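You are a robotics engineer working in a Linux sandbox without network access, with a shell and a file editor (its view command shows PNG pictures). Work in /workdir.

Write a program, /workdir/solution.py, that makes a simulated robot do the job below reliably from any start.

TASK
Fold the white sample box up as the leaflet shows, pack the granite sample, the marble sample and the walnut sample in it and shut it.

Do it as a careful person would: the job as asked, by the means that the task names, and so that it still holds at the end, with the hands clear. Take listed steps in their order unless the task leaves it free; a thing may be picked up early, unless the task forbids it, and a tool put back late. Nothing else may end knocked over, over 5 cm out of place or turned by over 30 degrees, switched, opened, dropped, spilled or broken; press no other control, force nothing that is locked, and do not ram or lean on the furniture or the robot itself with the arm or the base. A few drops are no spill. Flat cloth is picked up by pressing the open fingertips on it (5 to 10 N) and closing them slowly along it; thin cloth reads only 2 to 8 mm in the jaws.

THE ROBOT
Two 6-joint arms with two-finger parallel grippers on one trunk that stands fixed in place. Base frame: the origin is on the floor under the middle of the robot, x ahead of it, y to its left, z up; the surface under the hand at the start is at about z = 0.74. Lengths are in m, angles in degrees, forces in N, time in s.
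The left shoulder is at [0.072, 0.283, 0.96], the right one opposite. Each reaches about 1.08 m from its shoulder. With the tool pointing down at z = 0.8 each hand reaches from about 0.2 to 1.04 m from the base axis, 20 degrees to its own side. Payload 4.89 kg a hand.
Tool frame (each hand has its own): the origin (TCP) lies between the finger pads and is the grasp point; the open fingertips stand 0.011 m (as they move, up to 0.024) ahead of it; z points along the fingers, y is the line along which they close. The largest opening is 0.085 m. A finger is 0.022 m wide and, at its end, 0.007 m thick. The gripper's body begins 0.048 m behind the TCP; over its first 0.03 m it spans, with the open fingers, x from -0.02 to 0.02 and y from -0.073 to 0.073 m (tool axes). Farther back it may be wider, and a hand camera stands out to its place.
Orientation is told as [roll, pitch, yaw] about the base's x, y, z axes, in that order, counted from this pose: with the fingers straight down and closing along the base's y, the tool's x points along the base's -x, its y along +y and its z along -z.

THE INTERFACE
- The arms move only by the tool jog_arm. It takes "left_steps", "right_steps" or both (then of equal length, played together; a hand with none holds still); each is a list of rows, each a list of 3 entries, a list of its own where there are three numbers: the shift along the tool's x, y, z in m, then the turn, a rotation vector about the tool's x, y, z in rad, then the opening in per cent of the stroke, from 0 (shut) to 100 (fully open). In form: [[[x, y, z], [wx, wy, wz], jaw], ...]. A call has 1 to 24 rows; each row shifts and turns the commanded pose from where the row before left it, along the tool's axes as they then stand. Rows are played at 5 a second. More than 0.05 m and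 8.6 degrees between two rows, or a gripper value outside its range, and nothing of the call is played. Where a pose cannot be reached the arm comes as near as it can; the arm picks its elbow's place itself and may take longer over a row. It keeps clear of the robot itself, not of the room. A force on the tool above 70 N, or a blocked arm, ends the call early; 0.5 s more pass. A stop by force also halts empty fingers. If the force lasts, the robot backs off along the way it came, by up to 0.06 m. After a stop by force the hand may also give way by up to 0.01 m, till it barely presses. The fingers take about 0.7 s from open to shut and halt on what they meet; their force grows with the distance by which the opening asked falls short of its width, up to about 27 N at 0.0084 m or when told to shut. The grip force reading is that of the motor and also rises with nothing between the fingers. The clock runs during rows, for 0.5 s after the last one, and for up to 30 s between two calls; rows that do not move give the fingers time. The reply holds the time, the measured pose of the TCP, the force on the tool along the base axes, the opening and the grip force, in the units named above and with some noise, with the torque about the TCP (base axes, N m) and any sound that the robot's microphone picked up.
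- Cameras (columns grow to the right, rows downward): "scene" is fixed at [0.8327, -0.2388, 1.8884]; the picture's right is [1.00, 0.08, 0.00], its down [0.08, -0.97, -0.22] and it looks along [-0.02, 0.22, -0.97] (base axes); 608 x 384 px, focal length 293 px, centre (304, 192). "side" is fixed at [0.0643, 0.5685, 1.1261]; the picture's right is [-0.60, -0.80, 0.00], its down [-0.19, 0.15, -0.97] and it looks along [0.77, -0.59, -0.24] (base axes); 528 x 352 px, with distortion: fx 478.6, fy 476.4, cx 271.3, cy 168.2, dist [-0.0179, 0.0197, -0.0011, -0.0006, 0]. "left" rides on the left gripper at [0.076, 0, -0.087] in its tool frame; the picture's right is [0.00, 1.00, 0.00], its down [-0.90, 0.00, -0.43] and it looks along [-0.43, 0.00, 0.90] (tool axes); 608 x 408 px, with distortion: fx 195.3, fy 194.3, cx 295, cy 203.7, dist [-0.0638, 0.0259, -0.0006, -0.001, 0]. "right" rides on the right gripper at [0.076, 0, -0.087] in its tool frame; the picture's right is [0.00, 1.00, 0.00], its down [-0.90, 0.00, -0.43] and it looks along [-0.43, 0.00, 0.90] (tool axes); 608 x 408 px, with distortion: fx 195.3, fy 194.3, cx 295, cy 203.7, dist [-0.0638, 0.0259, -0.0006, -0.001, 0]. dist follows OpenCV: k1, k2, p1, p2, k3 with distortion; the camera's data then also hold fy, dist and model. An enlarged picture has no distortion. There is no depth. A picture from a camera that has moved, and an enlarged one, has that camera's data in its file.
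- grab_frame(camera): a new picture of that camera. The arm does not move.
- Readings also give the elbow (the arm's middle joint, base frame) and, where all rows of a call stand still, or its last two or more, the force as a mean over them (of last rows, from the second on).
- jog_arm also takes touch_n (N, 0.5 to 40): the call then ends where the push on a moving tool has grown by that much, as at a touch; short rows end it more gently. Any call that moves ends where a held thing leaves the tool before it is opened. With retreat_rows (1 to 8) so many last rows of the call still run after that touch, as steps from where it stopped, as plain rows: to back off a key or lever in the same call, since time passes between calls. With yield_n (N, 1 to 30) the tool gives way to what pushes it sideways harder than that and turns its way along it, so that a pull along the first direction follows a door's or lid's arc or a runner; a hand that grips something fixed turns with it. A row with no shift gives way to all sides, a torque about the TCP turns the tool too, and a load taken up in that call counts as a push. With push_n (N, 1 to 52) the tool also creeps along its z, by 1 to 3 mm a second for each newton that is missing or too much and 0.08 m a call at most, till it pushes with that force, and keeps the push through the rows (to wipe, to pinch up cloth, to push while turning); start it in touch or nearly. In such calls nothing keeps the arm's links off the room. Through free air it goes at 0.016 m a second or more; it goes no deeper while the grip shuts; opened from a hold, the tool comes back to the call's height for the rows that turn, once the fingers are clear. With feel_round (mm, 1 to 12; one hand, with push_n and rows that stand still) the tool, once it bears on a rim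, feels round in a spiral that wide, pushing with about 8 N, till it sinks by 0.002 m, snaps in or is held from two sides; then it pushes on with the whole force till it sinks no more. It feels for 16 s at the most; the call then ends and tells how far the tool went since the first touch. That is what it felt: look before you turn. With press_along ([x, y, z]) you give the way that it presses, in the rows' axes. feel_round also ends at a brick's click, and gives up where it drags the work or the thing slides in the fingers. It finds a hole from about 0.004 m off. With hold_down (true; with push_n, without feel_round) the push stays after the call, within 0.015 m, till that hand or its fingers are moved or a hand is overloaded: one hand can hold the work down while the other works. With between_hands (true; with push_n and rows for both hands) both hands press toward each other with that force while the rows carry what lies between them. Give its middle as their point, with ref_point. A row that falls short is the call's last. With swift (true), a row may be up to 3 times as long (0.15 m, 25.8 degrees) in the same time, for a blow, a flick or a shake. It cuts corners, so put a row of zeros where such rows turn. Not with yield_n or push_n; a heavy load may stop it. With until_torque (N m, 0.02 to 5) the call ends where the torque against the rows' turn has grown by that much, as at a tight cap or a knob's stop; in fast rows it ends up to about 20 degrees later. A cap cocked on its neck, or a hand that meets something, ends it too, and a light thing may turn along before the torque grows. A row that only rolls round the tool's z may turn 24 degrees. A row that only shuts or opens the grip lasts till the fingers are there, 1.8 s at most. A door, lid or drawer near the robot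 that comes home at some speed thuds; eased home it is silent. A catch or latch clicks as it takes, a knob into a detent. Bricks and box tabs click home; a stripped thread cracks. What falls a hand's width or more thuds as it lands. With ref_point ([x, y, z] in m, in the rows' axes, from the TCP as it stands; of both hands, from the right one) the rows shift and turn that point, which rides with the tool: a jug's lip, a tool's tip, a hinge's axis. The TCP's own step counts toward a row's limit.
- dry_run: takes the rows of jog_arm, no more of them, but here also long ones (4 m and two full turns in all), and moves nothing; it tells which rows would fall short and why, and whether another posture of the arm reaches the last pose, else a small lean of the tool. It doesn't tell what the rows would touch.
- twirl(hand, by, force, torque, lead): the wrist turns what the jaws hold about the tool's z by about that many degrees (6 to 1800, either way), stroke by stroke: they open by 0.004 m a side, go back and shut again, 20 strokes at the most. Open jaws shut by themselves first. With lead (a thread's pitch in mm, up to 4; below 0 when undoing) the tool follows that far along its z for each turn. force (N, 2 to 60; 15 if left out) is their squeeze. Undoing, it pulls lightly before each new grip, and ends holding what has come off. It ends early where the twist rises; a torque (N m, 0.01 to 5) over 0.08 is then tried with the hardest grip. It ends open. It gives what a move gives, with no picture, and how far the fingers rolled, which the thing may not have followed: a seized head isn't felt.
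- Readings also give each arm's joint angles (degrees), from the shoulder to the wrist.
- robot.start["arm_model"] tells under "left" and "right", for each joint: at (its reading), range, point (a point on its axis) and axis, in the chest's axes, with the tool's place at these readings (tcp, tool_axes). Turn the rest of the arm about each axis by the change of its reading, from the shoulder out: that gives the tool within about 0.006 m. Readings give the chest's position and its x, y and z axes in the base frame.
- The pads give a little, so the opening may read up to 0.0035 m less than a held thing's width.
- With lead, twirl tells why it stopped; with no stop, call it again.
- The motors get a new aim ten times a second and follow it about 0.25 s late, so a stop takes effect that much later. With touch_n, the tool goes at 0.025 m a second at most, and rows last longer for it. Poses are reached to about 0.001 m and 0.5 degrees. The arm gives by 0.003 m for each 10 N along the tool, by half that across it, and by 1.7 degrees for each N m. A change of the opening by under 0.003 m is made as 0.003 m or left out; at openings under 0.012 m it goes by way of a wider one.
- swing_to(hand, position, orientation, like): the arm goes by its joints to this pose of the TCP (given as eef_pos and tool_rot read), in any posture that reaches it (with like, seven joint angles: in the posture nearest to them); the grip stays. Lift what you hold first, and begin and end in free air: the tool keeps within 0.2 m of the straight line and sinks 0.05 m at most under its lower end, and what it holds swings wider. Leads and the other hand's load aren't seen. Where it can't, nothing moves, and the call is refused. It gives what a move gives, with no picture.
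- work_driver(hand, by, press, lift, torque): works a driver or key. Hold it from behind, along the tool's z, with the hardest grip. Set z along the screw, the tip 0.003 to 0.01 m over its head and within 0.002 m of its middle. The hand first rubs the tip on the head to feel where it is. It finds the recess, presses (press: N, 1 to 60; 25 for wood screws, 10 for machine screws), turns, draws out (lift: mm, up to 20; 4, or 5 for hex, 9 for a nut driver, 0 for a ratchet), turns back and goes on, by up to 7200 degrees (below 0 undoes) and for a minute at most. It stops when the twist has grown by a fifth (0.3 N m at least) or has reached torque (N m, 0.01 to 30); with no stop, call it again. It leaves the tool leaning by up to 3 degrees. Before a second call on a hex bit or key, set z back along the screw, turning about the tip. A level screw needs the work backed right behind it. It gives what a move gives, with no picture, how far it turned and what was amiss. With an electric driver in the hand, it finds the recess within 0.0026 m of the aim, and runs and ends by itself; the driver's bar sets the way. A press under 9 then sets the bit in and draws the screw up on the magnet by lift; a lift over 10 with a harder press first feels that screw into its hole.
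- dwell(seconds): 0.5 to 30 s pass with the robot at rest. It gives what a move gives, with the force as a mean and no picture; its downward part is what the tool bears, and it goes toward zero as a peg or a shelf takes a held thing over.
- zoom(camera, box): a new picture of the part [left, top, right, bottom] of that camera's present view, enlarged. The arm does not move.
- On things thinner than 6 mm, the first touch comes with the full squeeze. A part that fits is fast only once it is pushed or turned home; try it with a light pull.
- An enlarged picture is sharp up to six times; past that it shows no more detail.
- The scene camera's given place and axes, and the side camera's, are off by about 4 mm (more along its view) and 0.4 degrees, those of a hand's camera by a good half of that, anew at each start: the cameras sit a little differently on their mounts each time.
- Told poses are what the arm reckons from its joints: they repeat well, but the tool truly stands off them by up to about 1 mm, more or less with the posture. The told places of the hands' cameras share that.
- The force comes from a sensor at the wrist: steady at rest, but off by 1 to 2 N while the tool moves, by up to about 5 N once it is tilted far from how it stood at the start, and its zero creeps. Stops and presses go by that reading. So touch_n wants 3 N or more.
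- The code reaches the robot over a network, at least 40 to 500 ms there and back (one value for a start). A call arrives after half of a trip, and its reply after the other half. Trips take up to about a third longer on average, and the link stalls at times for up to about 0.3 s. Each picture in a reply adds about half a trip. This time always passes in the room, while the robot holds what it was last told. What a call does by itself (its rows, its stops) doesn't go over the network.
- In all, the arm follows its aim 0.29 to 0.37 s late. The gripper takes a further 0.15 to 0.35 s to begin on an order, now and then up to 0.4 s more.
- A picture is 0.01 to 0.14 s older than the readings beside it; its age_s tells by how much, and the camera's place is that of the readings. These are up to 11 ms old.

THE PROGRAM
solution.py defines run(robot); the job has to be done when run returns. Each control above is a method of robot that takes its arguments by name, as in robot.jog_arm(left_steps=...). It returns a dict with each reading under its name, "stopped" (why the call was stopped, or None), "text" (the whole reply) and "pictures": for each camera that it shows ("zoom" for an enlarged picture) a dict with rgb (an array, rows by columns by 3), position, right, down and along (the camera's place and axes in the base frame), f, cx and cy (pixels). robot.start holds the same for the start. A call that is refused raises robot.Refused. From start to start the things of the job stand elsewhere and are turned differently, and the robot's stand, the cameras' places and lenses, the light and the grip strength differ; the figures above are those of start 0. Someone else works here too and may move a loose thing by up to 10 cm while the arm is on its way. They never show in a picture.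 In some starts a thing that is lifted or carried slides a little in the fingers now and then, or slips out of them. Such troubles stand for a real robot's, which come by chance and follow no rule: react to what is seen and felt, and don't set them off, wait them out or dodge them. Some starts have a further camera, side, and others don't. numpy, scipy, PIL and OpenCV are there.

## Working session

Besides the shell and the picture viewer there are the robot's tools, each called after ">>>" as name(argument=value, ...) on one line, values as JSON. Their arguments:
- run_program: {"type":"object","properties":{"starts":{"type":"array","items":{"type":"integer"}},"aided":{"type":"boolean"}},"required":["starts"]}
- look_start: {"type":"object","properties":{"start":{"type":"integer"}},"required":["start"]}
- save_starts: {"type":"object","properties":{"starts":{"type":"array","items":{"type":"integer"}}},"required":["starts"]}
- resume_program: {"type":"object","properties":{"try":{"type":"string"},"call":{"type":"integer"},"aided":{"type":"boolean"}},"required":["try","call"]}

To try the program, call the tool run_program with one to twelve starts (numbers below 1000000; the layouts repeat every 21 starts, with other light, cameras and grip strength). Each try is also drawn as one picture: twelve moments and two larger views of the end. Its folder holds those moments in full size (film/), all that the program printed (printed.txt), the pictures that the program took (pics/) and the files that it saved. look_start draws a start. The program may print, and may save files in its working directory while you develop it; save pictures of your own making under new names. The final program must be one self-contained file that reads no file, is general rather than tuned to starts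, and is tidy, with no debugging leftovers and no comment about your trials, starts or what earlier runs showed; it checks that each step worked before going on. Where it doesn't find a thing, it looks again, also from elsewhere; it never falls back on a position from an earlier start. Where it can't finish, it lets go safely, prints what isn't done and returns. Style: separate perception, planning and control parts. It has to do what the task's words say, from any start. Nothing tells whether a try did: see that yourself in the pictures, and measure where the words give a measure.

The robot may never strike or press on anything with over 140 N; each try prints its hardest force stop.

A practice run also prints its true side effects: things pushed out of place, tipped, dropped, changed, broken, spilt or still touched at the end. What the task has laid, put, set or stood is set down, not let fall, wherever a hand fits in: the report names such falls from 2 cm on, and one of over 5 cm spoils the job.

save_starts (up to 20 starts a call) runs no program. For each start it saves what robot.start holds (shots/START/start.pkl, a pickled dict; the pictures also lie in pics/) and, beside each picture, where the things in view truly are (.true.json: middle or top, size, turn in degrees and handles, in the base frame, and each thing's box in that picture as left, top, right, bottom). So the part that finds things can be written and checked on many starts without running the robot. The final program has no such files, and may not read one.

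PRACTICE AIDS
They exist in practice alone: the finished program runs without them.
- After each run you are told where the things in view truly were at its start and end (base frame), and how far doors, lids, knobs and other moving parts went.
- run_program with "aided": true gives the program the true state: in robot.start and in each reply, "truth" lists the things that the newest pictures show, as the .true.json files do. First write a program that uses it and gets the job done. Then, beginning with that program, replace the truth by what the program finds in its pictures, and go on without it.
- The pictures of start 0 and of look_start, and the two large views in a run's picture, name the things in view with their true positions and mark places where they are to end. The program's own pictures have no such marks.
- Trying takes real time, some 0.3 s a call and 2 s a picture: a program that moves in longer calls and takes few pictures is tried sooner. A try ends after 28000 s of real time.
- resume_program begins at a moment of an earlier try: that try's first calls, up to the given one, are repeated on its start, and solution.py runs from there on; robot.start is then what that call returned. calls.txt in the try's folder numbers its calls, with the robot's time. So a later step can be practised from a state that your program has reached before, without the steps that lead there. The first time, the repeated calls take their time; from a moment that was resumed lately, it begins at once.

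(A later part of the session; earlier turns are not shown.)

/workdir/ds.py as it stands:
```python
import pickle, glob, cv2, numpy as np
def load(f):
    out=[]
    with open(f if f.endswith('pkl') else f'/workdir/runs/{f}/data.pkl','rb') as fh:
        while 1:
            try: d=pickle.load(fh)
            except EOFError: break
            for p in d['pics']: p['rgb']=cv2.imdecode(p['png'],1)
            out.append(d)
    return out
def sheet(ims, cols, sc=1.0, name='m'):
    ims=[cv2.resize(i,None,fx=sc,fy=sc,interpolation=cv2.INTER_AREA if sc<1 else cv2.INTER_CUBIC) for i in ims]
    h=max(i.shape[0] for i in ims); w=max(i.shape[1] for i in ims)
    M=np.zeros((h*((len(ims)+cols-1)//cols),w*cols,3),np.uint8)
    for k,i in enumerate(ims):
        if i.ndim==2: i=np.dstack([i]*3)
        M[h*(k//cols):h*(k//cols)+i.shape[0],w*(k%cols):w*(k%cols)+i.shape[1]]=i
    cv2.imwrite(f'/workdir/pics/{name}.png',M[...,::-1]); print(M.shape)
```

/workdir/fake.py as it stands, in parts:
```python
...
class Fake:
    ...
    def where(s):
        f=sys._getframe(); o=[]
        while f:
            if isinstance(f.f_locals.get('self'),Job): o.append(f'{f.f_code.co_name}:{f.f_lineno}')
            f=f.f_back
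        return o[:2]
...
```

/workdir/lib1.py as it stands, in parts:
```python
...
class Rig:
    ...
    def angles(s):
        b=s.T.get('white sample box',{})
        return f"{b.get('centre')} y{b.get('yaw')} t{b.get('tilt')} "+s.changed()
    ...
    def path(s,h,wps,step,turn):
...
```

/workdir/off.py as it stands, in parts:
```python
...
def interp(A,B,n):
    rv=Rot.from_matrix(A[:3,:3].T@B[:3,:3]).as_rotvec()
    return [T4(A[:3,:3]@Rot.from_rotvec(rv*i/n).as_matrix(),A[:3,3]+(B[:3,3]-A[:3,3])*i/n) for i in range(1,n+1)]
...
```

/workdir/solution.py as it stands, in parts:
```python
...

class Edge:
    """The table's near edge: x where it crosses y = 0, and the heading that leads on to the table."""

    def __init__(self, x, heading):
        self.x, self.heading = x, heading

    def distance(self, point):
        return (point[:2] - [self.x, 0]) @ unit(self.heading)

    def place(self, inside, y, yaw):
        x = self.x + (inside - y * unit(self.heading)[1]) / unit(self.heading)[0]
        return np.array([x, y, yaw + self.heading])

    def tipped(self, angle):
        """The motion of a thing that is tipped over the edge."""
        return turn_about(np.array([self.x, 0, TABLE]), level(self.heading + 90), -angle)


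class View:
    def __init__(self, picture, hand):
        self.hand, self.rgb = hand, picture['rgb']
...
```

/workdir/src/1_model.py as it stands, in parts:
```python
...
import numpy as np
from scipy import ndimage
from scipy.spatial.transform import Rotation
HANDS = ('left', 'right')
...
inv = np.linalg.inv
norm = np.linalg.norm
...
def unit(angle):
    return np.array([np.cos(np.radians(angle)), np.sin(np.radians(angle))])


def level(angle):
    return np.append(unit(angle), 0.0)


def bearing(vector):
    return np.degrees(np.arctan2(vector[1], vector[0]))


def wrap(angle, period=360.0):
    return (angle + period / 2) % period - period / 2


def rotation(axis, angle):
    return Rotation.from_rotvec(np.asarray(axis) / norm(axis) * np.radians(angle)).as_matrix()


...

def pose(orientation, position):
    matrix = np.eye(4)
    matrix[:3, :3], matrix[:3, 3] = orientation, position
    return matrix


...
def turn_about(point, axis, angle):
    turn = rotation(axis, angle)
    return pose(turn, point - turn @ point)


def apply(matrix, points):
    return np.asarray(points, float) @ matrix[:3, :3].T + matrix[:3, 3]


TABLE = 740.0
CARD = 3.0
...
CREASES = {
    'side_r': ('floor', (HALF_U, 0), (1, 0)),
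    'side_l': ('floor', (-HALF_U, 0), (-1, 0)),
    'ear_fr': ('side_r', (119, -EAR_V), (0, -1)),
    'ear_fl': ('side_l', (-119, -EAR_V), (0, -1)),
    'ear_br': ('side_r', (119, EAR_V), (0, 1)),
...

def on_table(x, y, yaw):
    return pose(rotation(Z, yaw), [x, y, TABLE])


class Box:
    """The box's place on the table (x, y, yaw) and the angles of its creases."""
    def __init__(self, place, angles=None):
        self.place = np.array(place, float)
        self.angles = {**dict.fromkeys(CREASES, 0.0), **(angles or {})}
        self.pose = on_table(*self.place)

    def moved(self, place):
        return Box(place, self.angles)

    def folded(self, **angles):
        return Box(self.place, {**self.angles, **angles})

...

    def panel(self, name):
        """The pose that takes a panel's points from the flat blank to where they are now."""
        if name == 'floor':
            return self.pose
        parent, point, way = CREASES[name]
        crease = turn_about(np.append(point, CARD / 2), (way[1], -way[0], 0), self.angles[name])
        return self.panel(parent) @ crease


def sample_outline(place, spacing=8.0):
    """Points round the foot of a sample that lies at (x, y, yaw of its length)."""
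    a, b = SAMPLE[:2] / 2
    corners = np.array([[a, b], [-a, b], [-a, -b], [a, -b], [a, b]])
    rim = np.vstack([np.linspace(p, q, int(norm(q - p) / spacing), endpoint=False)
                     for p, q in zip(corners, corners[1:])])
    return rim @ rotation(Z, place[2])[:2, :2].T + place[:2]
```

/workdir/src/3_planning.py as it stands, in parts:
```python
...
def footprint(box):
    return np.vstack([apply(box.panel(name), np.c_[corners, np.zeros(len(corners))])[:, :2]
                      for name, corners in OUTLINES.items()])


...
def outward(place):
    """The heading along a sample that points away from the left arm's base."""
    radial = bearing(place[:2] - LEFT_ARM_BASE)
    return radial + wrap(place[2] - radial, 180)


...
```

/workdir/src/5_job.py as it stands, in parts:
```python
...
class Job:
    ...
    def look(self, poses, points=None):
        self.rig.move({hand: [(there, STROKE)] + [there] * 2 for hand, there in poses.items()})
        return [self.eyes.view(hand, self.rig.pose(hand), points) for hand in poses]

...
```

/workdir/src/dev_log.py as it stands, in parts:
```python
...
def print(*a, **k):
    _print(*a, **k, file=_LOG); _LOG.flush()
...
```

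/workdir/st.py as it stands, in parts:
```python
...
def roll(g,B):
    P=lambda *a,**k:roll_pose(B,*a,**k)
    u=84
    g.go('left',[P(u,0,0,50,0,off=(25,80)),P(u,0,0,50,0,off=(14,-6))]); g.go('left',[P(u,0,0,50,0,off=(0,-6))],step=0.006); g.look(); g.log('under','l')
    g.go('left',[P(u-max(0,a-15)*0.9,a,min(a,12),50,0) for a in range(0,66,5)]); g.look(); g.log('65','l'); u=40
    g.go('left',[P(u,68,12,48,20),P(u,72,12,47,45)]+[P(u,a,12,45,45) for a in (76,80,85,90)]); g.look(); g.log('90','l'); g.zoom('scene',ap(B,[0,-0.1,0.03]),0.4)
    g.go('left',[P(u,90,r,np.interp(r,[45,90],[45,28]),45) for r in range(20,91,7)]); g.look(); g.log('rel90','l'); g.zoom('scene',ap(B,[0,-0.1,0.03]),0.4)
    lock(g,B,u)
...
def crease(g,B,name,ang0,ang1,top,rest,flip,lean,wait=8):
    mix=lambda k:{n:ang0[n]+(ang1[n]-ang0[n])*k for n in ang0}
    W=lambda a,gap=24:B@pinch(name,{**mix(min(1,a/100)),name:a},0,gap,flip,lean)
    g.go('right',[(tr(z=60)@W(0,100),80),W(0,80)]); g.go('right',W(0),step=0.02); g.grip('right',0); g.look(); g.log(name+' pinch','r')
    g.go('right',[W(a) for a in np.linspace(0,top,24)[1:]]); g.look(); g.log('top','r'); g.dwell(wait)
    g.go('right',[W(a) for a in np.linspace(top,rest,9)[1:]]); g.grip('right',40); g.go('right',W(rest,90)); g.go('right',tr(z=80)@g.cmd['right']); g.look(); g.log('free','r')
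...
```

View /workdir/pics/m.png

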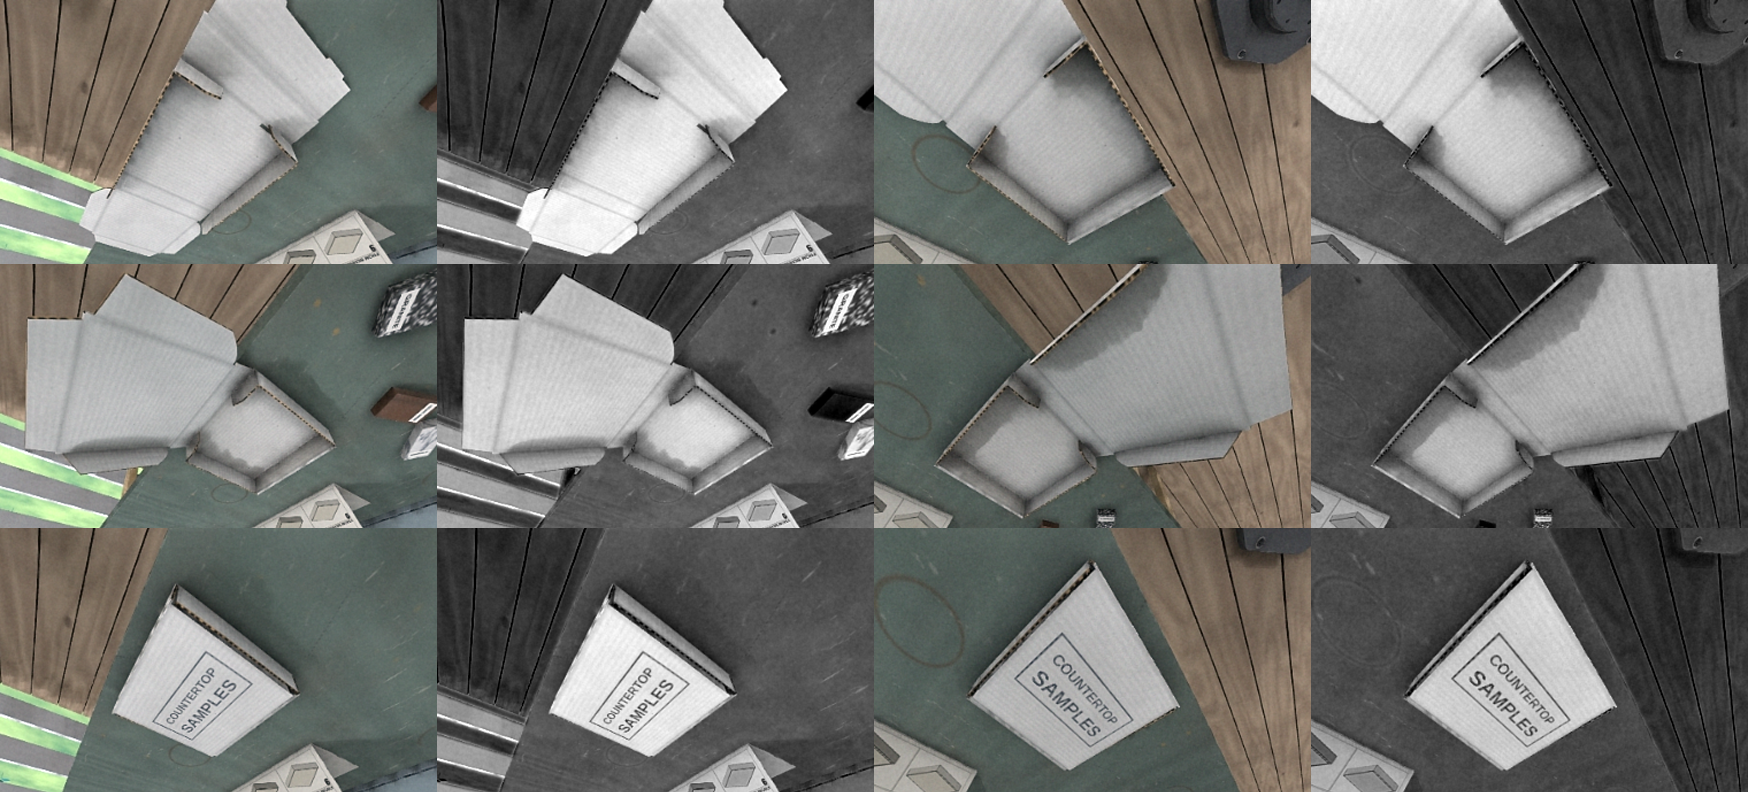

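```bash
cd /workdir; cp src/2_perception.py old_perception_stub.txt; python3 - <<'E'
s=open('src/1_model.py').read()
s=s.replace('''

def on_table(x, y, yaw):''','''PANELS = ['floor', *CREASES]


def flat_outlines():
    """The corners of each panel in the flat blank, anticlockwise."""
    halves = {
        'floor': [(96.5, -101.6), (96.5, 101.6)],
        'front': [(98, -144.7), (98, -101.6)],
        'rim': [(94, -151.5), (94, -144.7)],
        'inner': [(91.2, -192.5), (93.7, -151.5)],
        'back': [(96.6, 101.6), (96.6, 144.7)],
        'lid': [(92.5, 144.7), (92.5, 337.7)],
        'flap': [(86.8, 337.7), (75.5, 372.4)],
    }
    pairs = {
        'side_': [(96.5, -98), (139.6, -98), (139.6, 98), (96.5, 98)],
        'ear_f': [(100, -154), (127.7, -154), (137.8, -134.5), (137.8, -98), (100, -98)],
        'ear_b': [(100, 98), (137.8, 98), (137.8, 129.3), (127.7, 148.8), (100, 148.8)],
        'wing_': [(92.5, 151), (105, 156.3), (117, 169.8), (127.2, 189.5), (127.2, 317.5), (92.5, 330.8)],
    }
    outlines = {name: half + [(-u, v) for u, v in half[::-1]] for name, half in halves.items()}
    for name, corners in pairs.items():
        outlines[name + 'r'], outlines[name + 'l'] = corners, [(-u, v) for u, v in corners[::-1]]
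    return {name: np.array(outlines[name], float) for name in PANELS}


OUTLINES = flat_outlines()


def on_table(x, y, yaw):''')
s=s.replace('''def rotation(axis, angle):
    return Rotation.from_rotvec(np.asarray(axis) / norm(axis) * np.radians(angle)).as_matrix()''','''def rotation(axis, angle):
    return cv2.Rodrigues(np.asarray(axis) / norm(axis) * np.radians(angle))[0]''')
a=s.index("    def panel(self, name):"); b=s.index("def sample_outline")
s=s[:a]+'''    def crease(self, name):
        """A point of a crease and the axis about which it folds."""
        parent, point, way = CREASES[name]
        base = self.panel(parent)
        return apply(base, [*point, CARD / 2]), base[:3, :3] @ [way[1], -way[0], 0]

    def panel(self, name):
        """The pose that takes a panel's points from the flat blank to where they are now."""
        if name not in self.panels:
            self.panels[name] = turn_about(*self.crease(name), self.angles[name]) @ self.panel(CREASES[name][0])
        return self.panels[name]

    def corners(self, name):
        return apply(self.panel(name), np.pad(OUTLINES[name], ((0, 0), (0, 1)), constant_values=CARD / 2))


def hangs_on(panel, crease):
    return panel == crease or panel != 'floor' and hangs_on(CREASES[panel][0], crease)


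'''+s[b:]
s=s.replace('''        self.pose = on_table(*self.place)

    def moved''','''        self.pose = on_table(*self.place)
        self.panels = {'floor': self.pose}

    def moved''')
s+='''
class Edge:
    """The table's near edge: x where it crosses y = 0, and the heading that leads on to the table."""

    def __init__(self, x, heading):
        self.x, self.heading = x, heading

    def distance(self, point):
        return (point[..., :2] - [self.x, 0]) @ unit(self.heading)

    def place(self, inside, y, yaw):
        x = self.x + (inside - y * unit(self.heading)[1]) / unit(self.heading)[0]
        return np.array([x, y, yaw + self.heading])

    def tipped(self, angle):
        """The motion of a thing that is tipped over the edge."""
        return turn_about(np.array([self.x, 0, TABLE]), level(self.heading + 90), -angle)


'''
open('src/1_model.py','w').write(s)
s=open('src/3_planning.py').read()
s=s.replace('''    return np.vstack([apply(box.panel(name), np.c_[corners, np.zeros(len(corners))])[:, :2]
                      for name, corners in OUTLINES.items()])''','''    return np.vstack([box.corners(name)[:, :2] for name in PANELS])''')
open('src/3_planning.py','w').write(s.lstrip('\n'))
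E
cat > src/2_perception.py <<'E'
# ======================================================================================
# Perception
# ======================================================================================

class Camera:
    """What has been learnt about a hand's camera: its error on the mount, and how card and table look."""

    def __init__(self):
        self.error = np.zeros(6)
        self.white = self.table = None


def nudge(error):
    return pose(cv2.Rodrigues(np.radians(error[3:]))[0], error[:3])


class View:
    """A picture of a hand's camera, taken with open fingers."""

    def __init__(self, picture, camera):
        self.camera, self.rgb = camera, np.float32(picture['rgb'])
        self.told = pose(np.stack([picture[axis] for axis in ('right', 'down', 'along')], 1),
                         1000 * np.array(picture['position']))
        self.focal = np.array([picture['f'], picture.get('fy', picture['f'])])
        self.centre = np.array([picture['cx'], picture['cy']]) - 0.5
        self.distortion = picture.get('dist', [0] * 5)
        self.develop()

    def develop(self):
        """Works out the view's pose and how much like white card each pixel looks."""
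        self.pose = self.told @ nudge(self.camera.error)
        white = self.camera.white
        self.colour = self.rgb / (np.percentile(self.rgb, 95, (0, 1)) if white is None else white)
        light = self.colour.mean(2)
        tint = norm(cv2.GaussianBlur(self.colour - light[..., None], (0, 0), 0.8), axis=2)
        self.whiteness = light - (0 if white is None else 2.5) * tint

    def project(self, points):
        """The pixels of some points, and whether these lie in the picture and clear of the fingers."""
        seen = apply(inv(self.pose), points)
        x, y = np.moveaxis(np.clip(seen[..., :2] / np.maximum(seen[..., 2:], 1), -2, 2), -1, 0)
        k1, k2, p1, p2, k3 = self.distortion
        r = x * x + y * y
        scale = 1 + r * (k1 + r * (k2 + r * k3))
        pixels = np.stack([x * scale + 2 * p1 * x * y + p2 * (r + 2 * x * x),
                           y * scale + 2 * p2 * x * y + p1 * (r + 2 * y * y)], -1) * self.focal + self.centre
        clear = y < np.interp(np.abs(x), [0.3, 0.34, 0.58, 0.85, 1.6], [0.55, 0.1, 0.1, 0.4, 0.8])
        return pixels, clear & (pixels >= 1).all(-1) & (pixels <= np.array(self.rgb.shape[1::-1]) - 2).all(-1)

    def read(self, image, points):
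        """The values of a one-channel image at some points in the room; nan where these are not in view."""
        pixels, seen = self.project(points)
        values = ndimage.map_coordinates(image, np.moveaxis(pixels[..., ::-1], -1, 0), order=1)
        return np.where(seen, values, np.nan)

    def read_colour(self, image, points):
        return np.stack([self.read(image[..., channel], points) for channel in range(3)], -1)


def edge_table(spacing=7.0):
    """Points along all panels' edges: panel number, point, outward direction, whether it is a cut edge."""
    rows = []
    for number, (name, corners) in enumerate(OUTLINES.items()):
        for a, b in zip(corners, np.roll(corners, -1, 0)):
            count = max(1, int(norm(b - a) / spacing))
            out = level(bearing(b - a) - 90)
            for part in (np.arange(count) + 0.5) / count:
                point = a + part * (b - a)
                beyond = tuple(point + 0.5 * out[:2])
                cut = all(cv2.pointPolygonTest(np.float32(other), beyond, False) < 0 for other in OUTLINES.values())
                tab = 3 * (name == 'inner' and out[1] < -0.9 and 37 < abs(point[0]) < 71)
                if name != 'floor':
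                    rows.append((number, np.append(point, CARD / 2) + tab * out, out, cut))
    return [np.array(column) for column in zip(*rows)]


def half_planes(corners, count=6):
    outs = [unit(bearing(b - a) - 90) for a, b in zip(corners, np.roll(corners, -1, 0))]
    return np.resize([[*out, -out @ corner] for out, corner in zip(outs, corners)], (count, 3))


EDGE_PANEL, EDGE_POINT, EDGE_OUT, EDGE_CUT = edge_table()
PANEL_BOUNDS = np.array([half_planes(corners) for corners in OUTLINES.values()])
MOVES_WITH = np.array([[hangs_on(panel, crease) for crease in CREASES] for panel in PANELS])


def dot(a, b):
    return (a * b).sum(-1, keepdims=True)


def normalised(vectors):
    return vectors / np.maximum(norm(vectors, axis=-1, keepdims=True), 1e-9)


def card_depths(box, eye, points):
    """For each panel, how far behind each point the line of sight meets it; inf where it does not."""
    back = inv(np.array([box.panel(name) for name in PANELS]))
    eyes = (back[:, :3, :3] @ eye + back[:, :3, 3])[:, None]
    rays = normalised(points - eye) @ back[:, :3, :3].transpose(0, 2, 1)
    reach = (CARD / 2 - eyes[..., 2]) / np.where(np.abs(rays[..., 2]) < 1e-9, 1e-9, rays[..., 2])
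    spots = eyes[..., :2] + reach[..., None] * rays[..., :2]
    inside = (spots @ PANEL_BOUNDS[..., :2].transpose(0, 2, 1) + PANEL_BOUNDS[:, None, :, 2] < 0).all(-1)
    return np.where(inside & (reach > 0), reach - norm(points - eye, axis=-1), np.inf)


class Contour:
    """The places where a view should show white card ending: the box's outline and its brown cut edges."""

    def __init__(self, box, view, every=1):
        eye, panel, cut = view.pose[:3, 3], EDGE_PANEL[::every], EDGE_CUT[::every]
        poses = np.array([box.panel(name) for name in PANELS])[panel]
        point = np.einsum('nij,nj->ni', poses[:, :3, :3], EDGE_POINT[::every]) + poses[:, :3, 3]
        out, face = np.einsum('nij,nj->ni', poses[:, :3, :3], EDGE_OUT[::every]), poses[:, :3, 2]
        ray = normalised(point - eye)
        across = np.cross(np.cross(face, out), ray)
        length = norm(across, axis=-1)
        across = normalised(across * np.sign(dot(across, out)))
        point = point + CARD / 2 * np.where(cut[:, None], -np.sign(dot(ray, face)) * face, across)
        depths = np.array([card_depths(box, eye, point + gap * across) for gap in (-2, 5)])
        depths[:, panel, np.arange(len(panel))] = np.inf
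        outline = np.isinf(depths[1]).all(0)
        keep = ((depths.min((0, 1)) > -3) & (np.abs(dot(ray, face)[:, 0]) > 0.12)
                & (outline | cut & (dot(ray, out)[:, 0] < -0.3)))
        self.panel, self.point, self.across, self.outline = panel[keep], point[keep], across[keep], outline[keep]
        self.weight = (length * np.where(cut, 1, 0.5))[keep]
        self.pixel = norm(self.point - eye, axis=-1) / view.focal[0]

    def profiles(self, view, offsets):
        """The whiteness across the contour, at so many pixels outward."""
        steps = (self.across * self.pixel[:, None])[:, None] * np.asarray(offsets)[:, None]
        return view.read(view.whiteness, self.point[:, None] + steps)

    def match(self, view, reach):
        """For each point, how many pixels outward the picture shows the edge, and how clearly (0 to 1)."""
        offsets = np.arange(-reach - 1.5, reach + 1.6, 0.5)
        values = self.profiles(view, offsets)
        drop = np.nan_to_num(values[:, :-4] - values[:, 4:])
        offsets, rows = offsets[2:-2], np.arange(len(drop))
        best = 1 + (np.sqrt(np.abs(drop)) * np.sign(drop) / (1 + (offsets / reach) ** 2))[:, 1:-1].argmax(1)
        for _ in range(2):
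            best = np.clip(best + np.array([drop[rows, best + k] for k in (-1, 0, 1)]).argmax(0) - 1, 1, len(offsets) - 2)
        before, peak, after = (drop[rows, best + k] for k in (-1, 0, 1))
        found = offsets[best] + 0.25 * np.clip((after - before) / np.maximum(2 * peak - before - after, 1e-6), -1, 1)
        clearness = np.clip((peak - 0.05) / 0.12, 0, 1) * (peak >= np.maximum(before, after))
        return found, np.where(np.isnan(values).any(1), np.nan, clearness)


def agreement(views, box, every=2):
    """How well the pictures bear out a box; tolerant of a few pixels."""
    total = 0.0
    for view in views:
        contour = Contour(box, view, every)
        values = contour.profiles(view, (-5, -2.5, -1, 1, 2.5, 5))
        near = np.maximum.reduce([values[:, 1] - values[:, 3], values[:, 2] - values[:, 4], values[:, 2] - values[:, 3]])
        near = np.clip(near / 0.2, 0, 1) * np.clip((values[:, 1:3].max(1) - 0.3) / 0.15, 0, 1)
        wide = np.where(contour.outline, np.clip((values[:, 0] - values[:, 5]) / 0.25, -1, 1), near)
        total += np.nansum(contour.weight * (0.6 * near + 0.4 * wide - 0.35))
    return total * every


def best_place(place, outlines, reach, turn, steps):
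    """The place near a given one at which outlines show the most contrast, and that contrast.

    An outline is a view, an image, points, and for each point the step across the outline.
    """
    span, turns = (np.arange(-(most // step), most // step + 1) * step for most, step in zip((reach, turn), steps))
    shifts = np.stack(np.meshgrid(span, span, [0]), -1).reshape(-1, 1, 3)
    scores = np.zeros((len(turns), len(shifts)))
    for row, angle in zip(scores, turns):
        motion = turn_about(np.append(place[:2], 0), Z, angle)
        for view, image, points, across in outlines:
            inside, outside = (view.read(image, apply(motion, points + side * across) + shifts) for side in (-1, 1))
            row += np.nansum(np.clip(inside - outside, -0.5, 0.5), 1)
    best = np.unravel_index(scores.argmax(), scores.shape)
    return place + shifts[best[1], 0] + Z * turns[best[0]], scores[best]


def search_place(views, box, reach, turn, steps):
    outlines = []
    for view in views:
        contour = Contour(box, view, 4)
        outlines.append((view, view.whiteness, contour.point[contour.outline], contour.across[contour.outline] * steps[0]))
    return box.moved(best_place(box.place, outlines, reach, turn, steps)[0])


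def search_angles(views, box, names):
    """Tries each crease through its range; the angle that was expected wins a tie."""
    for name in names:
        step = 1.5 if name in ('back', 'lid') else 3.0
        trials = [box] + [box.folded(**{name: angle}) for angle in np.arange(-24, 118, step)]
        box = max(trials, key=lambda trial: agreement(views, trial) + 1.5 * (trial is box))
    return box


def refine(views, box, free, mount=(0.0, 0.0)):
    """Fits place and angles to the edges in the pictures; each view may be a little off its pose.

    With mount (mm, degrees), all views of a camera may also be off together by about that much.
    Returns the box, the views' errors and for each panel the share of its edges that was found.
    """
    together = np.array([[a.camera is b.camera for a in views] for b in views])
    spread = np.kron(together, np.diag(np.repeat(mount, 3) ** 2)) + np.diag(np.tile(np.repeat((0.7, 0.08), 3), len(views)) ** 2)
    prior = linalg.block_diag(np.diag([1e-4] * 3 + [15.0 ** -2 if name in free else 1.5 ** -2 for name in CREASES]), inv(spread))
    start = np.concatenate([box.place, [box.angles[name] for name in CREASES], np.zeros(6 * len(views))])
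    state, first, poses = start.copy(), 3 + len(CREASES), [view.pose for view in views]
    for reach in (7, 5, 4, 3, 2, 2):
        normal, pull = prior.copy(), prior @ (start - state)
        found, expected = np.zeros((2, len(PANELS)))
        pivots, hinges = map(np.array, zip(*map(box.crease, CREASES)))
        for number, view in enumerate(views):
            own = slice(first + 6 * number, first + 6 * number + 6)
            view.pose = poses[number] @ nudge(state[own])
            contour = Contour(box, view)
            offset, clearness = contour.match(view, reach)
            point, across = contour.point, contour.across / contour.pixel[:, None]
            slopes = np.zeros((len(point), len(state)))
            slopes[:, :2] = across[:, :2]
            slopes[:, 2] = np.radians(np.cross(point - box.pose[:3, 3], across)[:, 2])
            slopes[:, 3:first] = np.radians(dot(np.cross(point[:, None] - pivots, across[:, None]), hinges)[..., 0])
            slopes[:, 3:first] *= MOVES_WITH[contour.panel]
            moment = np.radians(np.cross(point - view.pose[:3, 3], across))
            slopes[:, own] = -np.hstack([across @ view.pose[:3, :3], moment @ view.pose[:3, :3]])
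            weight = contour.weight * np.nan_to_num(clearness) / (1 + (3 * offset / reach) ** 2)
            normal += slopes.T @ (weight[:, None] * slopes)
            pull += slopes.T @ (weight * offset)
            found += np.bincount(contour.panel, contour.weight * np.nan_to_num(clearness) * (np.abs(offset) < 1.3), len(PANELS))
            expected += np.bincount(contour.panel, contour.weight * ~np.isnan(clearness), len(PANELS))
            view.pose = poses[number]
        state += np.linalg.solve(normal, pull)
        box = Box(state[:3], dict(zip(CREASES, state[3:first])))
    return box, state[first:].reshape(-1, 6), found, expected


E
sed -i 's/^from scipy import ndimage/from scipy import linalg, ndimage/' src/1_model.py
cat > pt.py <<'E'
import sys,time; sys.path.insert(0,'/workdir')
from ds import *
for f in ('1_model','2_perception'): exec(compile(open(f'/workdir/src/{f}.py').read(),f,'exec'))
np.set_printoptions(precision=1,suppress=True,linewidth=200)
def overlay(v,box,S=2):
    im=cv2.resize(np.clip(v.colour*200,0,255).astype(np.uint8),None,fx=S,fy=S,interpolation=cv2.INTER_CUBIC)
    c=Contour(box,v); q,ok=v.project(c.point); o,cl=c.match(v,2)
    for p,k,oo,cc in zip(q,ok,o,cl):
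        if k: cv2.circle(im,tuple(((p+.5)*S*16-8).astype(int)),16,(0,255,0) if cc>.5 and abs(oo)<1.3 else (255,0,0),-1,cv2.LINE_AA,4)
    return im
E
python3 - <<'E'
exec(open('/workdir/pt.py').read())
for run in ('035_start7','035_start13','035_start2'):
    D=load(run); cams={h:Camera() for h in HANDS}
    V=[View(p,cams[p['hand']]) for p in D[0]['pics']+D[1]['pics']]; T=Box(*D[0]['box'])
    t=time.time(); b=Box([800,-180,180]); b=search_place(V[:2],b,220,180,(20,8)); t1=time.time()-t; b=search_place(V[:2],b,21,8,(7,2)); 
    g=np.mgrid[-80:80:15j,-100:320:30j,3:4].reshape(3,-1).T
    for h,c in cams.items(): c.white=np.nanmedian(np.vstack([v.read_colour(v.rgb,apply(b.pose,g)) for v in V if v.camera is c]),0)
    for v in V: v.develop()
    b2,err,f,e=refine(V,b,(),(2.3,.25)); print(run,'coarse',b.place-T.place,'fine',b2.place-T.place,'q %.2f'%(f.sum()/e.sum()),'t %.1f %.1f'%(t1,time.time()-t))
    for h,c in cams.items(): c.error=err[[v.camera is c for v in V]].mean(0); print('  ',h,c.error[:3],c.error[3:]*10)
    for d in D[1:]:
        if d['kind']!='box': continue
        V=[View(p,cams[p['hand']]) for p in d['pics']]; T=Box(*d['box']); t=time.time()
        b=search_place(V,Box(*d['guess']),28,6,(7,2)); b=search_angles(V,b,d['free']); b,err,f,e=refine(V,b,d['free'])
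        dp=b.place-T.place; dp[2]=wrap(dp[2])
        print('   ',dp,'q %.2f t %.1f'%(f.sum()/e.sum(),time.time()-t),' '.join(f'{k}={T.angles[k]:.0f}{b.angles[k]-T.angles[k]:+.1f}' for k in CREASES if k in d['free'] or abs(b.angles[k]-T.angles[k])>3))
E
```

```text
035_start7 coarse [-1.  -3.   0.6] fine [-0.2 -1.4 -0. ] q 0.99 t 0.9 1.1
   left [ 0.  -1.1  0.9] [ 0.3 -0.8 -0.4]
   right [ 0.2  0.4 -3.1] [ 0.3  1.  -0.1]
    [-0.3 -1.3 -0. ] q 0.99 t 0.4 side_r=0-0.9 side_l=0-0.5
    [ 0.2 -1.5 -0.2] q 0.99 t 0.3 side_r=0-1.4 side_l=0-0.8
    [-0.1 -0.7 -0.2] q 0.94 t 0.9 side_r=82-0.4 side_l=87+0.3 ear_fr=-1+77.3 ear_fl=-10+0.3 ear_br=-1+0.7 ear_bl=-10-0.1
    [ 0.3 -1.2  0.1] q 0.96 t 0.4 ear_fr=85-0.2 ear_fl=85-0.4
    [ 0.7 -1.7 -0.1] q 0.90 t 0.5 front=89-0.8 rim=79-20.9 inner=100+31.9
    [-0.2 -1.3 -0.1] q 0.80 t 0.4 ear_br=86-85.7 ear_bl=86+3.7
    [ 0.2 -0.9  0.1] q 0.90 t 0.6 back=-2-0.2
    [-0.8 -1.7 -0.2] q 0.88 t 1.2 back=36-0.0 lid=-3-0.1 wing_r=-0+0.8 wing_l=-0+0.3 flap=0+2.2
    [-0.  -1.4 -0.2] q 0.84 t 1.2 back=35-0.1 lid=-2-0.1 wing_r=-0+0.9 wing_l=86+2.0 flap=0+1.7
    [-0.8 -0.9  0.2] q 0.87 t 1.3 back=34-0.0 lid=-2-0.0 wing_r=86-0.2 wing_l=86+2.2 flap=0+1.8
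    [ 0.1 -0.9  0.1] q 0.87 t 1.1 back=29-1.0 lid=5+1.2 wing_r=86-0.6 wing_l=86+2.4 flap=87-0.0
    [ 0.4 -0.8 -0.2] q 0.88 t 1.1 back=29-0.9 lid=5+1.1 wing_r=86-0.4 wing_l=86+3.1 flap=87-0.1
    [ 0.3 -0.8  0. ] q 0.82 t 0.7 ear_bl=89-3.5 back=87-0.4 lid=91+0.8
035_start13 coarse [ 0. -5. -0.] fine [ 0.  -0.1 -0.2] q 0.99 t 1.0 1.2
   left [-1.4 -0.3 -0.9] [ 2.1 -0.9 -2.1]
   right [ 2.8 -0.1  4.9] [2.  0.5 0.5]
    [ 0.1 -0.3 -0.2] q 0.99 t 0.3 side_r=0-2.3 side_l=0-0.7
    [-0.  -0.5 -0.3] q 0.99 t 0.3 side_r=0-2.8 side_l=0-0.5
    [ 0.2 -0.4 -0. ] q 0.99 t 0.3 side_r=0-1.9 side_l=0-0.7
    [ 0.3 -0.1 -0.2] q 0.90 t 0.8 side_r=84+0.6 side_l=87+0.4 ear_fr=-1+69.6 ear_fl=-11+0.4 ear_br=-1+10.6 ear_bl=-11+0.2
    [ 0.2 -0.2 -0.2] q 0.91 t 0.3 ear_fr=85-0.6 ear_fl=84-0.4
    [-0.1 -0.7 -0.1] q 0.91 t 0.5 front=89+0.1 rim=81-23.0 inner=98+33.7
    [-0.2 -0.6 -0.1] q 0.80 t 0.3 ear_br=85-79.4 ear_bl=85+3.8
    [-0.4 -0.1 -0.1] q 0.90 t 0.3 back=-1-0.2
    [-0.1 -0.3 -0.2] q 0.83 t 1.2 back=37+0.0 lid=-1-0.3 wing_r=0+1.2 wing_l=0-0.0 flap=0+2.5
    [-0.3 -0.6 -0.2] q 0.84 t 1.1 back=35+0.5 lid=-1-0.9 wing_r=0+1.0 wing_l=87+2.3 flap=0+2.6
    [-0.4 -0.6 -0.2] q 0.84 t 1.0 back=37+0.1 lid=-3-0.5 wing_r=87-0.3 wing_l=87+2.5 flap=0+2.1
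    [ 0.2 -0.4 -0. ] q 0.84 t 1.2 back=28-1.3 lid=6+1.6 wing_r=87-0.5 wing_l=87+2.6 flap=86-0.2
    [ 0.4 -0.3 -0. ] q 0.83 t 1.2 back=28-1.1 lid=6+1.1 wing_r=87-0.6 wing_l=87+2.7 flap=86+0.1
    [-2.6 -1.2  0.1] q 0.93 t 0.7 ear_br=89-3.3 ear_bl=89-3.4 back=87+3.2 lid=90-3.5
035_start2 coarse [-1.  -2.  -0.9] fine [-0.   0.7  0. ] q 0.99 t 1.0 1.2
   left [-0.4 -0.8  3.4] [ 1.1 -1.2 -2.3]
   right [1.7 0.1 0.3] [0.3 1.1 0.2]
    [-0.1  0.6  0. ] q 0.99 t 0.4 side_r=0-0.6 side_l=0-0.7
    [-0.6  1.   0.1] q 0.99 t 0.4 side_r=0-1.9 side_l=0-0.7
    [ 0.4  0.6 -0.2] q 0.97 t 0.9 side_r=82+0.5 side_l=86+0.5 ear_fr=-1+12.0 ear_fl=-9+0.9 ear_br=-1-2.7 ear_bl=-9-0.1
    [-0.5  0.7 -0. ] q 0.95 t 0.4 ear_fr=85-0.5 ear_fl=84-0.2
    [ 0.6  3.9 -0.4] q 0.78 t 0.5 side_r=83+7.7 ear_fr=87+3.4 ear_fl=86+3.6 front=52+3.9 rim=37+41.8 inner=72-47.0
```

```bash
cd /workdir && ls && wc -l src/*.py && cat src/1_model.py
```

```text
__pycache__
box.py
ds.py
e1.py
e2.py
fake.py
geo.py
kin.py
last.sh
lib0.py
lib1.py
mk.sh
mont.py
off.py
old_perception_stub.txt
pics
pt.py
rep.sh
runs
shots
solution.py
src
st.py
start0
t2.py
t_lid.py
  197 src/1_model.py
  233 src/2_perception.py
  188 src/3_planning.py
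  148 src/4_control.py
  368 src/5_job.py
   15 src/dev_e.py
   59 src/dev_log.py
   25 src/dev_truth.py
 1233 total
"""Fold a mailer box from its flat blank, pack three samples in it and shut it.

Lengths are in mm and angles in degrees; only Rig and View deal in the robot's metres.
A pose is a 4 x 4 matrix. The box frame lies under the middle of the box's floor,
with u across the blank, v toward the lid and z up.
"""
import re

import cv2
import numpy as np
from scipy import linalg, ndimage
from scipy.spatial.transform import Rotation

HANDS = ('left', 'right')
X, Y, Z = np.eye(3)
inv = np.linalg.inv
norm = np.linalg.norm


class Fault(Exception):
    """A step did not go as planned."""


# ======================================================================================
# Geometry and what is known about the things
# ======================================================================================

def unit(angle):
    return np.array([np.cos(np.radians(angle)), np.sin(np.radians(angle))])


def level(angle):
    return np.append(unit(angle), 0.0)


def bearing(vector):
    return np.degrees(np.arctan2(vector[1], vector[0]))


def wrap(angle, period=360.0):
    return (angle + period / 2) % period - period / 2


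def rotation(axis, angle):
    return cv2.Rodrigues(np.asarray(axis) / norm(axis) * np.radians(angle))[0]


def axes(z, x):
    """The orientation with this z axis whose x axis lies nearest to x."""
    z = np.asarray(z, float) / norm(z)
    x = np.asarray(x, float) - z * np.dot(x, z)
    x /= norm(x)
    return np.stack([x, np.cross(z, x), z], 1)


def pose(orientation, position):
    matrix = np.eye(4)
    matrix[:3, :3], matrix[:3, 3] = orientation, position
    return matrix


def shift(x=0.0, y=0.0, z=0.0):
    return pose(np.eye(3), [x, y, z])


def turn_about(point, axis, angle):
    turn = rotation(axis, angle)
    return pose(turn, point - turn @ point)


def apply(matrix, points):
    return np.asarray(points, float) @ matrix[:3, :3].T + matrix[:3, 3]


TABLE = 740.0
CARD = 3.0
WALL, RIM, INNER, LID = 43.1, 6.8, 41.0, 193.0
HALF_U, HALF_V, EAR_V = 96.5, 101.6, 98.0
SAMPLE = np.array([90.0, 45.0, 20.0])
SAMPLES = ('granite', 'marble', 'walnut')

# panel: (the panel it hangs on, a point of the crease, the way it points when flat)
CREASES = {
    'side_r': ('floor', (HALF_U, 0), (1, 0)),
    'side_l': ('floor', (-HALF_U, 0), (-1, 0)),
    'ear_fr': ('side_r', (119, -EAR_V), (0, -1)),
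    'ear_fl': ('side_l', (-119, -EAR_V), (0, -1)),
    'ear_br': ('side_r', (119, EAR_V), (0, 1)),
    'ear_bl': ('side_l', (-119, EAR_V), (0, 1)),
    'front': ('floor', (0, -HALF_V), (0, -1)),
    'rim': ('front', (0, -HALF_V - WALL), (0, -1)),
    'inner': ('rim', (0, -HALF_V - WALL - RIM), (0, -1)),
    'back': ('floor', (0, HALF_V), (0, 1)),
    'lid': ('back', (0, HALF_V + WALL), (0, 1)),
    'wing_r': ('lid', (92, 241), (1, 0)),
    'wing_l': ('lid', (-92, 241), (-1, 0)),
    'flap': ('lid', (0, HALF_V + WALL + LID), (0, 1)),
}
PANELS = ['floor', *CREASES]


def flat_outlines():
    """The corners of each panel in the flat blank, anticlockwise."""
    halves = {
        'floor': [(96.5, -101.6), (96.5, 101.6)],
        'front': [(98, -144.7), (98, -101.6)],
        'rim': [(94, -151.5), (94, -144.7)],
        'inner': [(91.2, -192.5), (93.7, -151.5)],
        'back': [(96.6, 101.6), (96.6, 144.7)],
        'lid': [(92.5, 144.7), (92.5, 337.7)],
        'flap': [(86.8, 337.7), (75.5, 372.4)],
    }
    pairs = {
        'side_': [(96.5, -98), (139.6, -98), (139.6, 98), (96.5, 98)],
        'ear_f': [(100, -154), (127.7, -154), (137.8, -134.5), (137.8, -98), (100, -98)],
        'ear_b': [(100, 98), (137.8, 98), (137.8, 129.3), (127.7, 148.8), (100, 148.8)],
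        'wing_': [(92.5, 151), (105, 156.3), (117, 169.8), (127.2, 189.5), (127.2, 317.5), (92.5, 330.8)],
    }
    outlines = {name: half + [(-u, v) for u, v in half[::-1]] for name, half in halves.items()}
    for name, corners in pairs.items():
        outlines[name + 'r'], outlines[name + 'l'] = corners, [(-u, v) for u, v in corners[::-1]]
    return {name: np.array(outlines[name], float) for name in PANELS}


OUTLINES = flat_outlines()


def on_table(x, y, yaw):
    return pose(rotation(Z, yaw), [x, y, TABLE])


class Box:
    """The box's place on the table (x, y, yaw) and the angles of its creases."""

    def __init__(self, place, angles=None):
        self.place = np.array(place, float)
        self.angles = {**dict.fromkeys(CREASES, 0.0), **(angles or {})}
        self.pose = on_table(*self.place)
        self.panels = {'floor': self.pose}

    def moved(self, place):
        return Box(place, self.angles)

    def folded(self, **angles):
        return Box(self.place, {**self.angles, **angles})

    def point(self, u, v, z=0.0):
        return apply(self.pose, [u, v, z])

    def crease(self, name):
        """A point of a crease and the axis about which it folds."""
        parent, point, way = CREASES[name]
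        base = self.panel(parent)
        return apply(base, [*point, CARD / 2]), base[:3, :3] @ [way[1], -way[0], 0]

    def panel(self, name):
        """The pose that takes a panel's points from the flat blank to where they are now."""
        if name not in self.panels:
            self.panels[name] = turn_about(*self.crease(name), self.angles[name]) @ self.panel(CREASES[name][0])
        return self.panels[name]

    def corners(self, name):
        return apply(self.panel(name), np.pad(OUTLINES[name], ((0, 0), (0, 1)), constant_values=CARD / 2))


def hangs_on(panel, crease):
    return panel == crease or panel != 'floor' and hangs_on(CREASES[panel][0], crease)


def sample_outline(place, spacing=8.0):
    """Points round the foot of a sample that lies at (x, y, yaw of its length)."""
    a, b = SAMPLE[:2] / 2
    corners = np.array([[a, b], [-a, b], [-a, -b], [a, -b], [a, b]])
    rim = np.vstack([np.linspace(p, q, int(norm(q - p) / spacing), endpoint=False)
                     for p, q in zip(corners, corners[1:])])
    return rim @ rotation(Z, place[2])[:2, :2].T + place[:2]



class Edge:
    """The table's near edge: x where it crosses y = 0, and the heading that leads on to the table."""

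    def __init__(self, x, heading):
        self.x, self.heading = x, heading

    def distance(self, point):
        return (point[..., :2] - [self.x, 0]) @ unit(self.heading)

    def place(self, inside, y, yaw):
        x = self.x + (inside - y * unit(self.heading)[1]) / unit(self.heading)[0]
        return np.array([x, y, yaw + self.heading])

    def tipped(self, angle):
        """The motion of a thing that is tipped over the edge."""
        return turn_about(np.array([self.x, 0, TABLE]), level(self.heading + 90), -angle)
```

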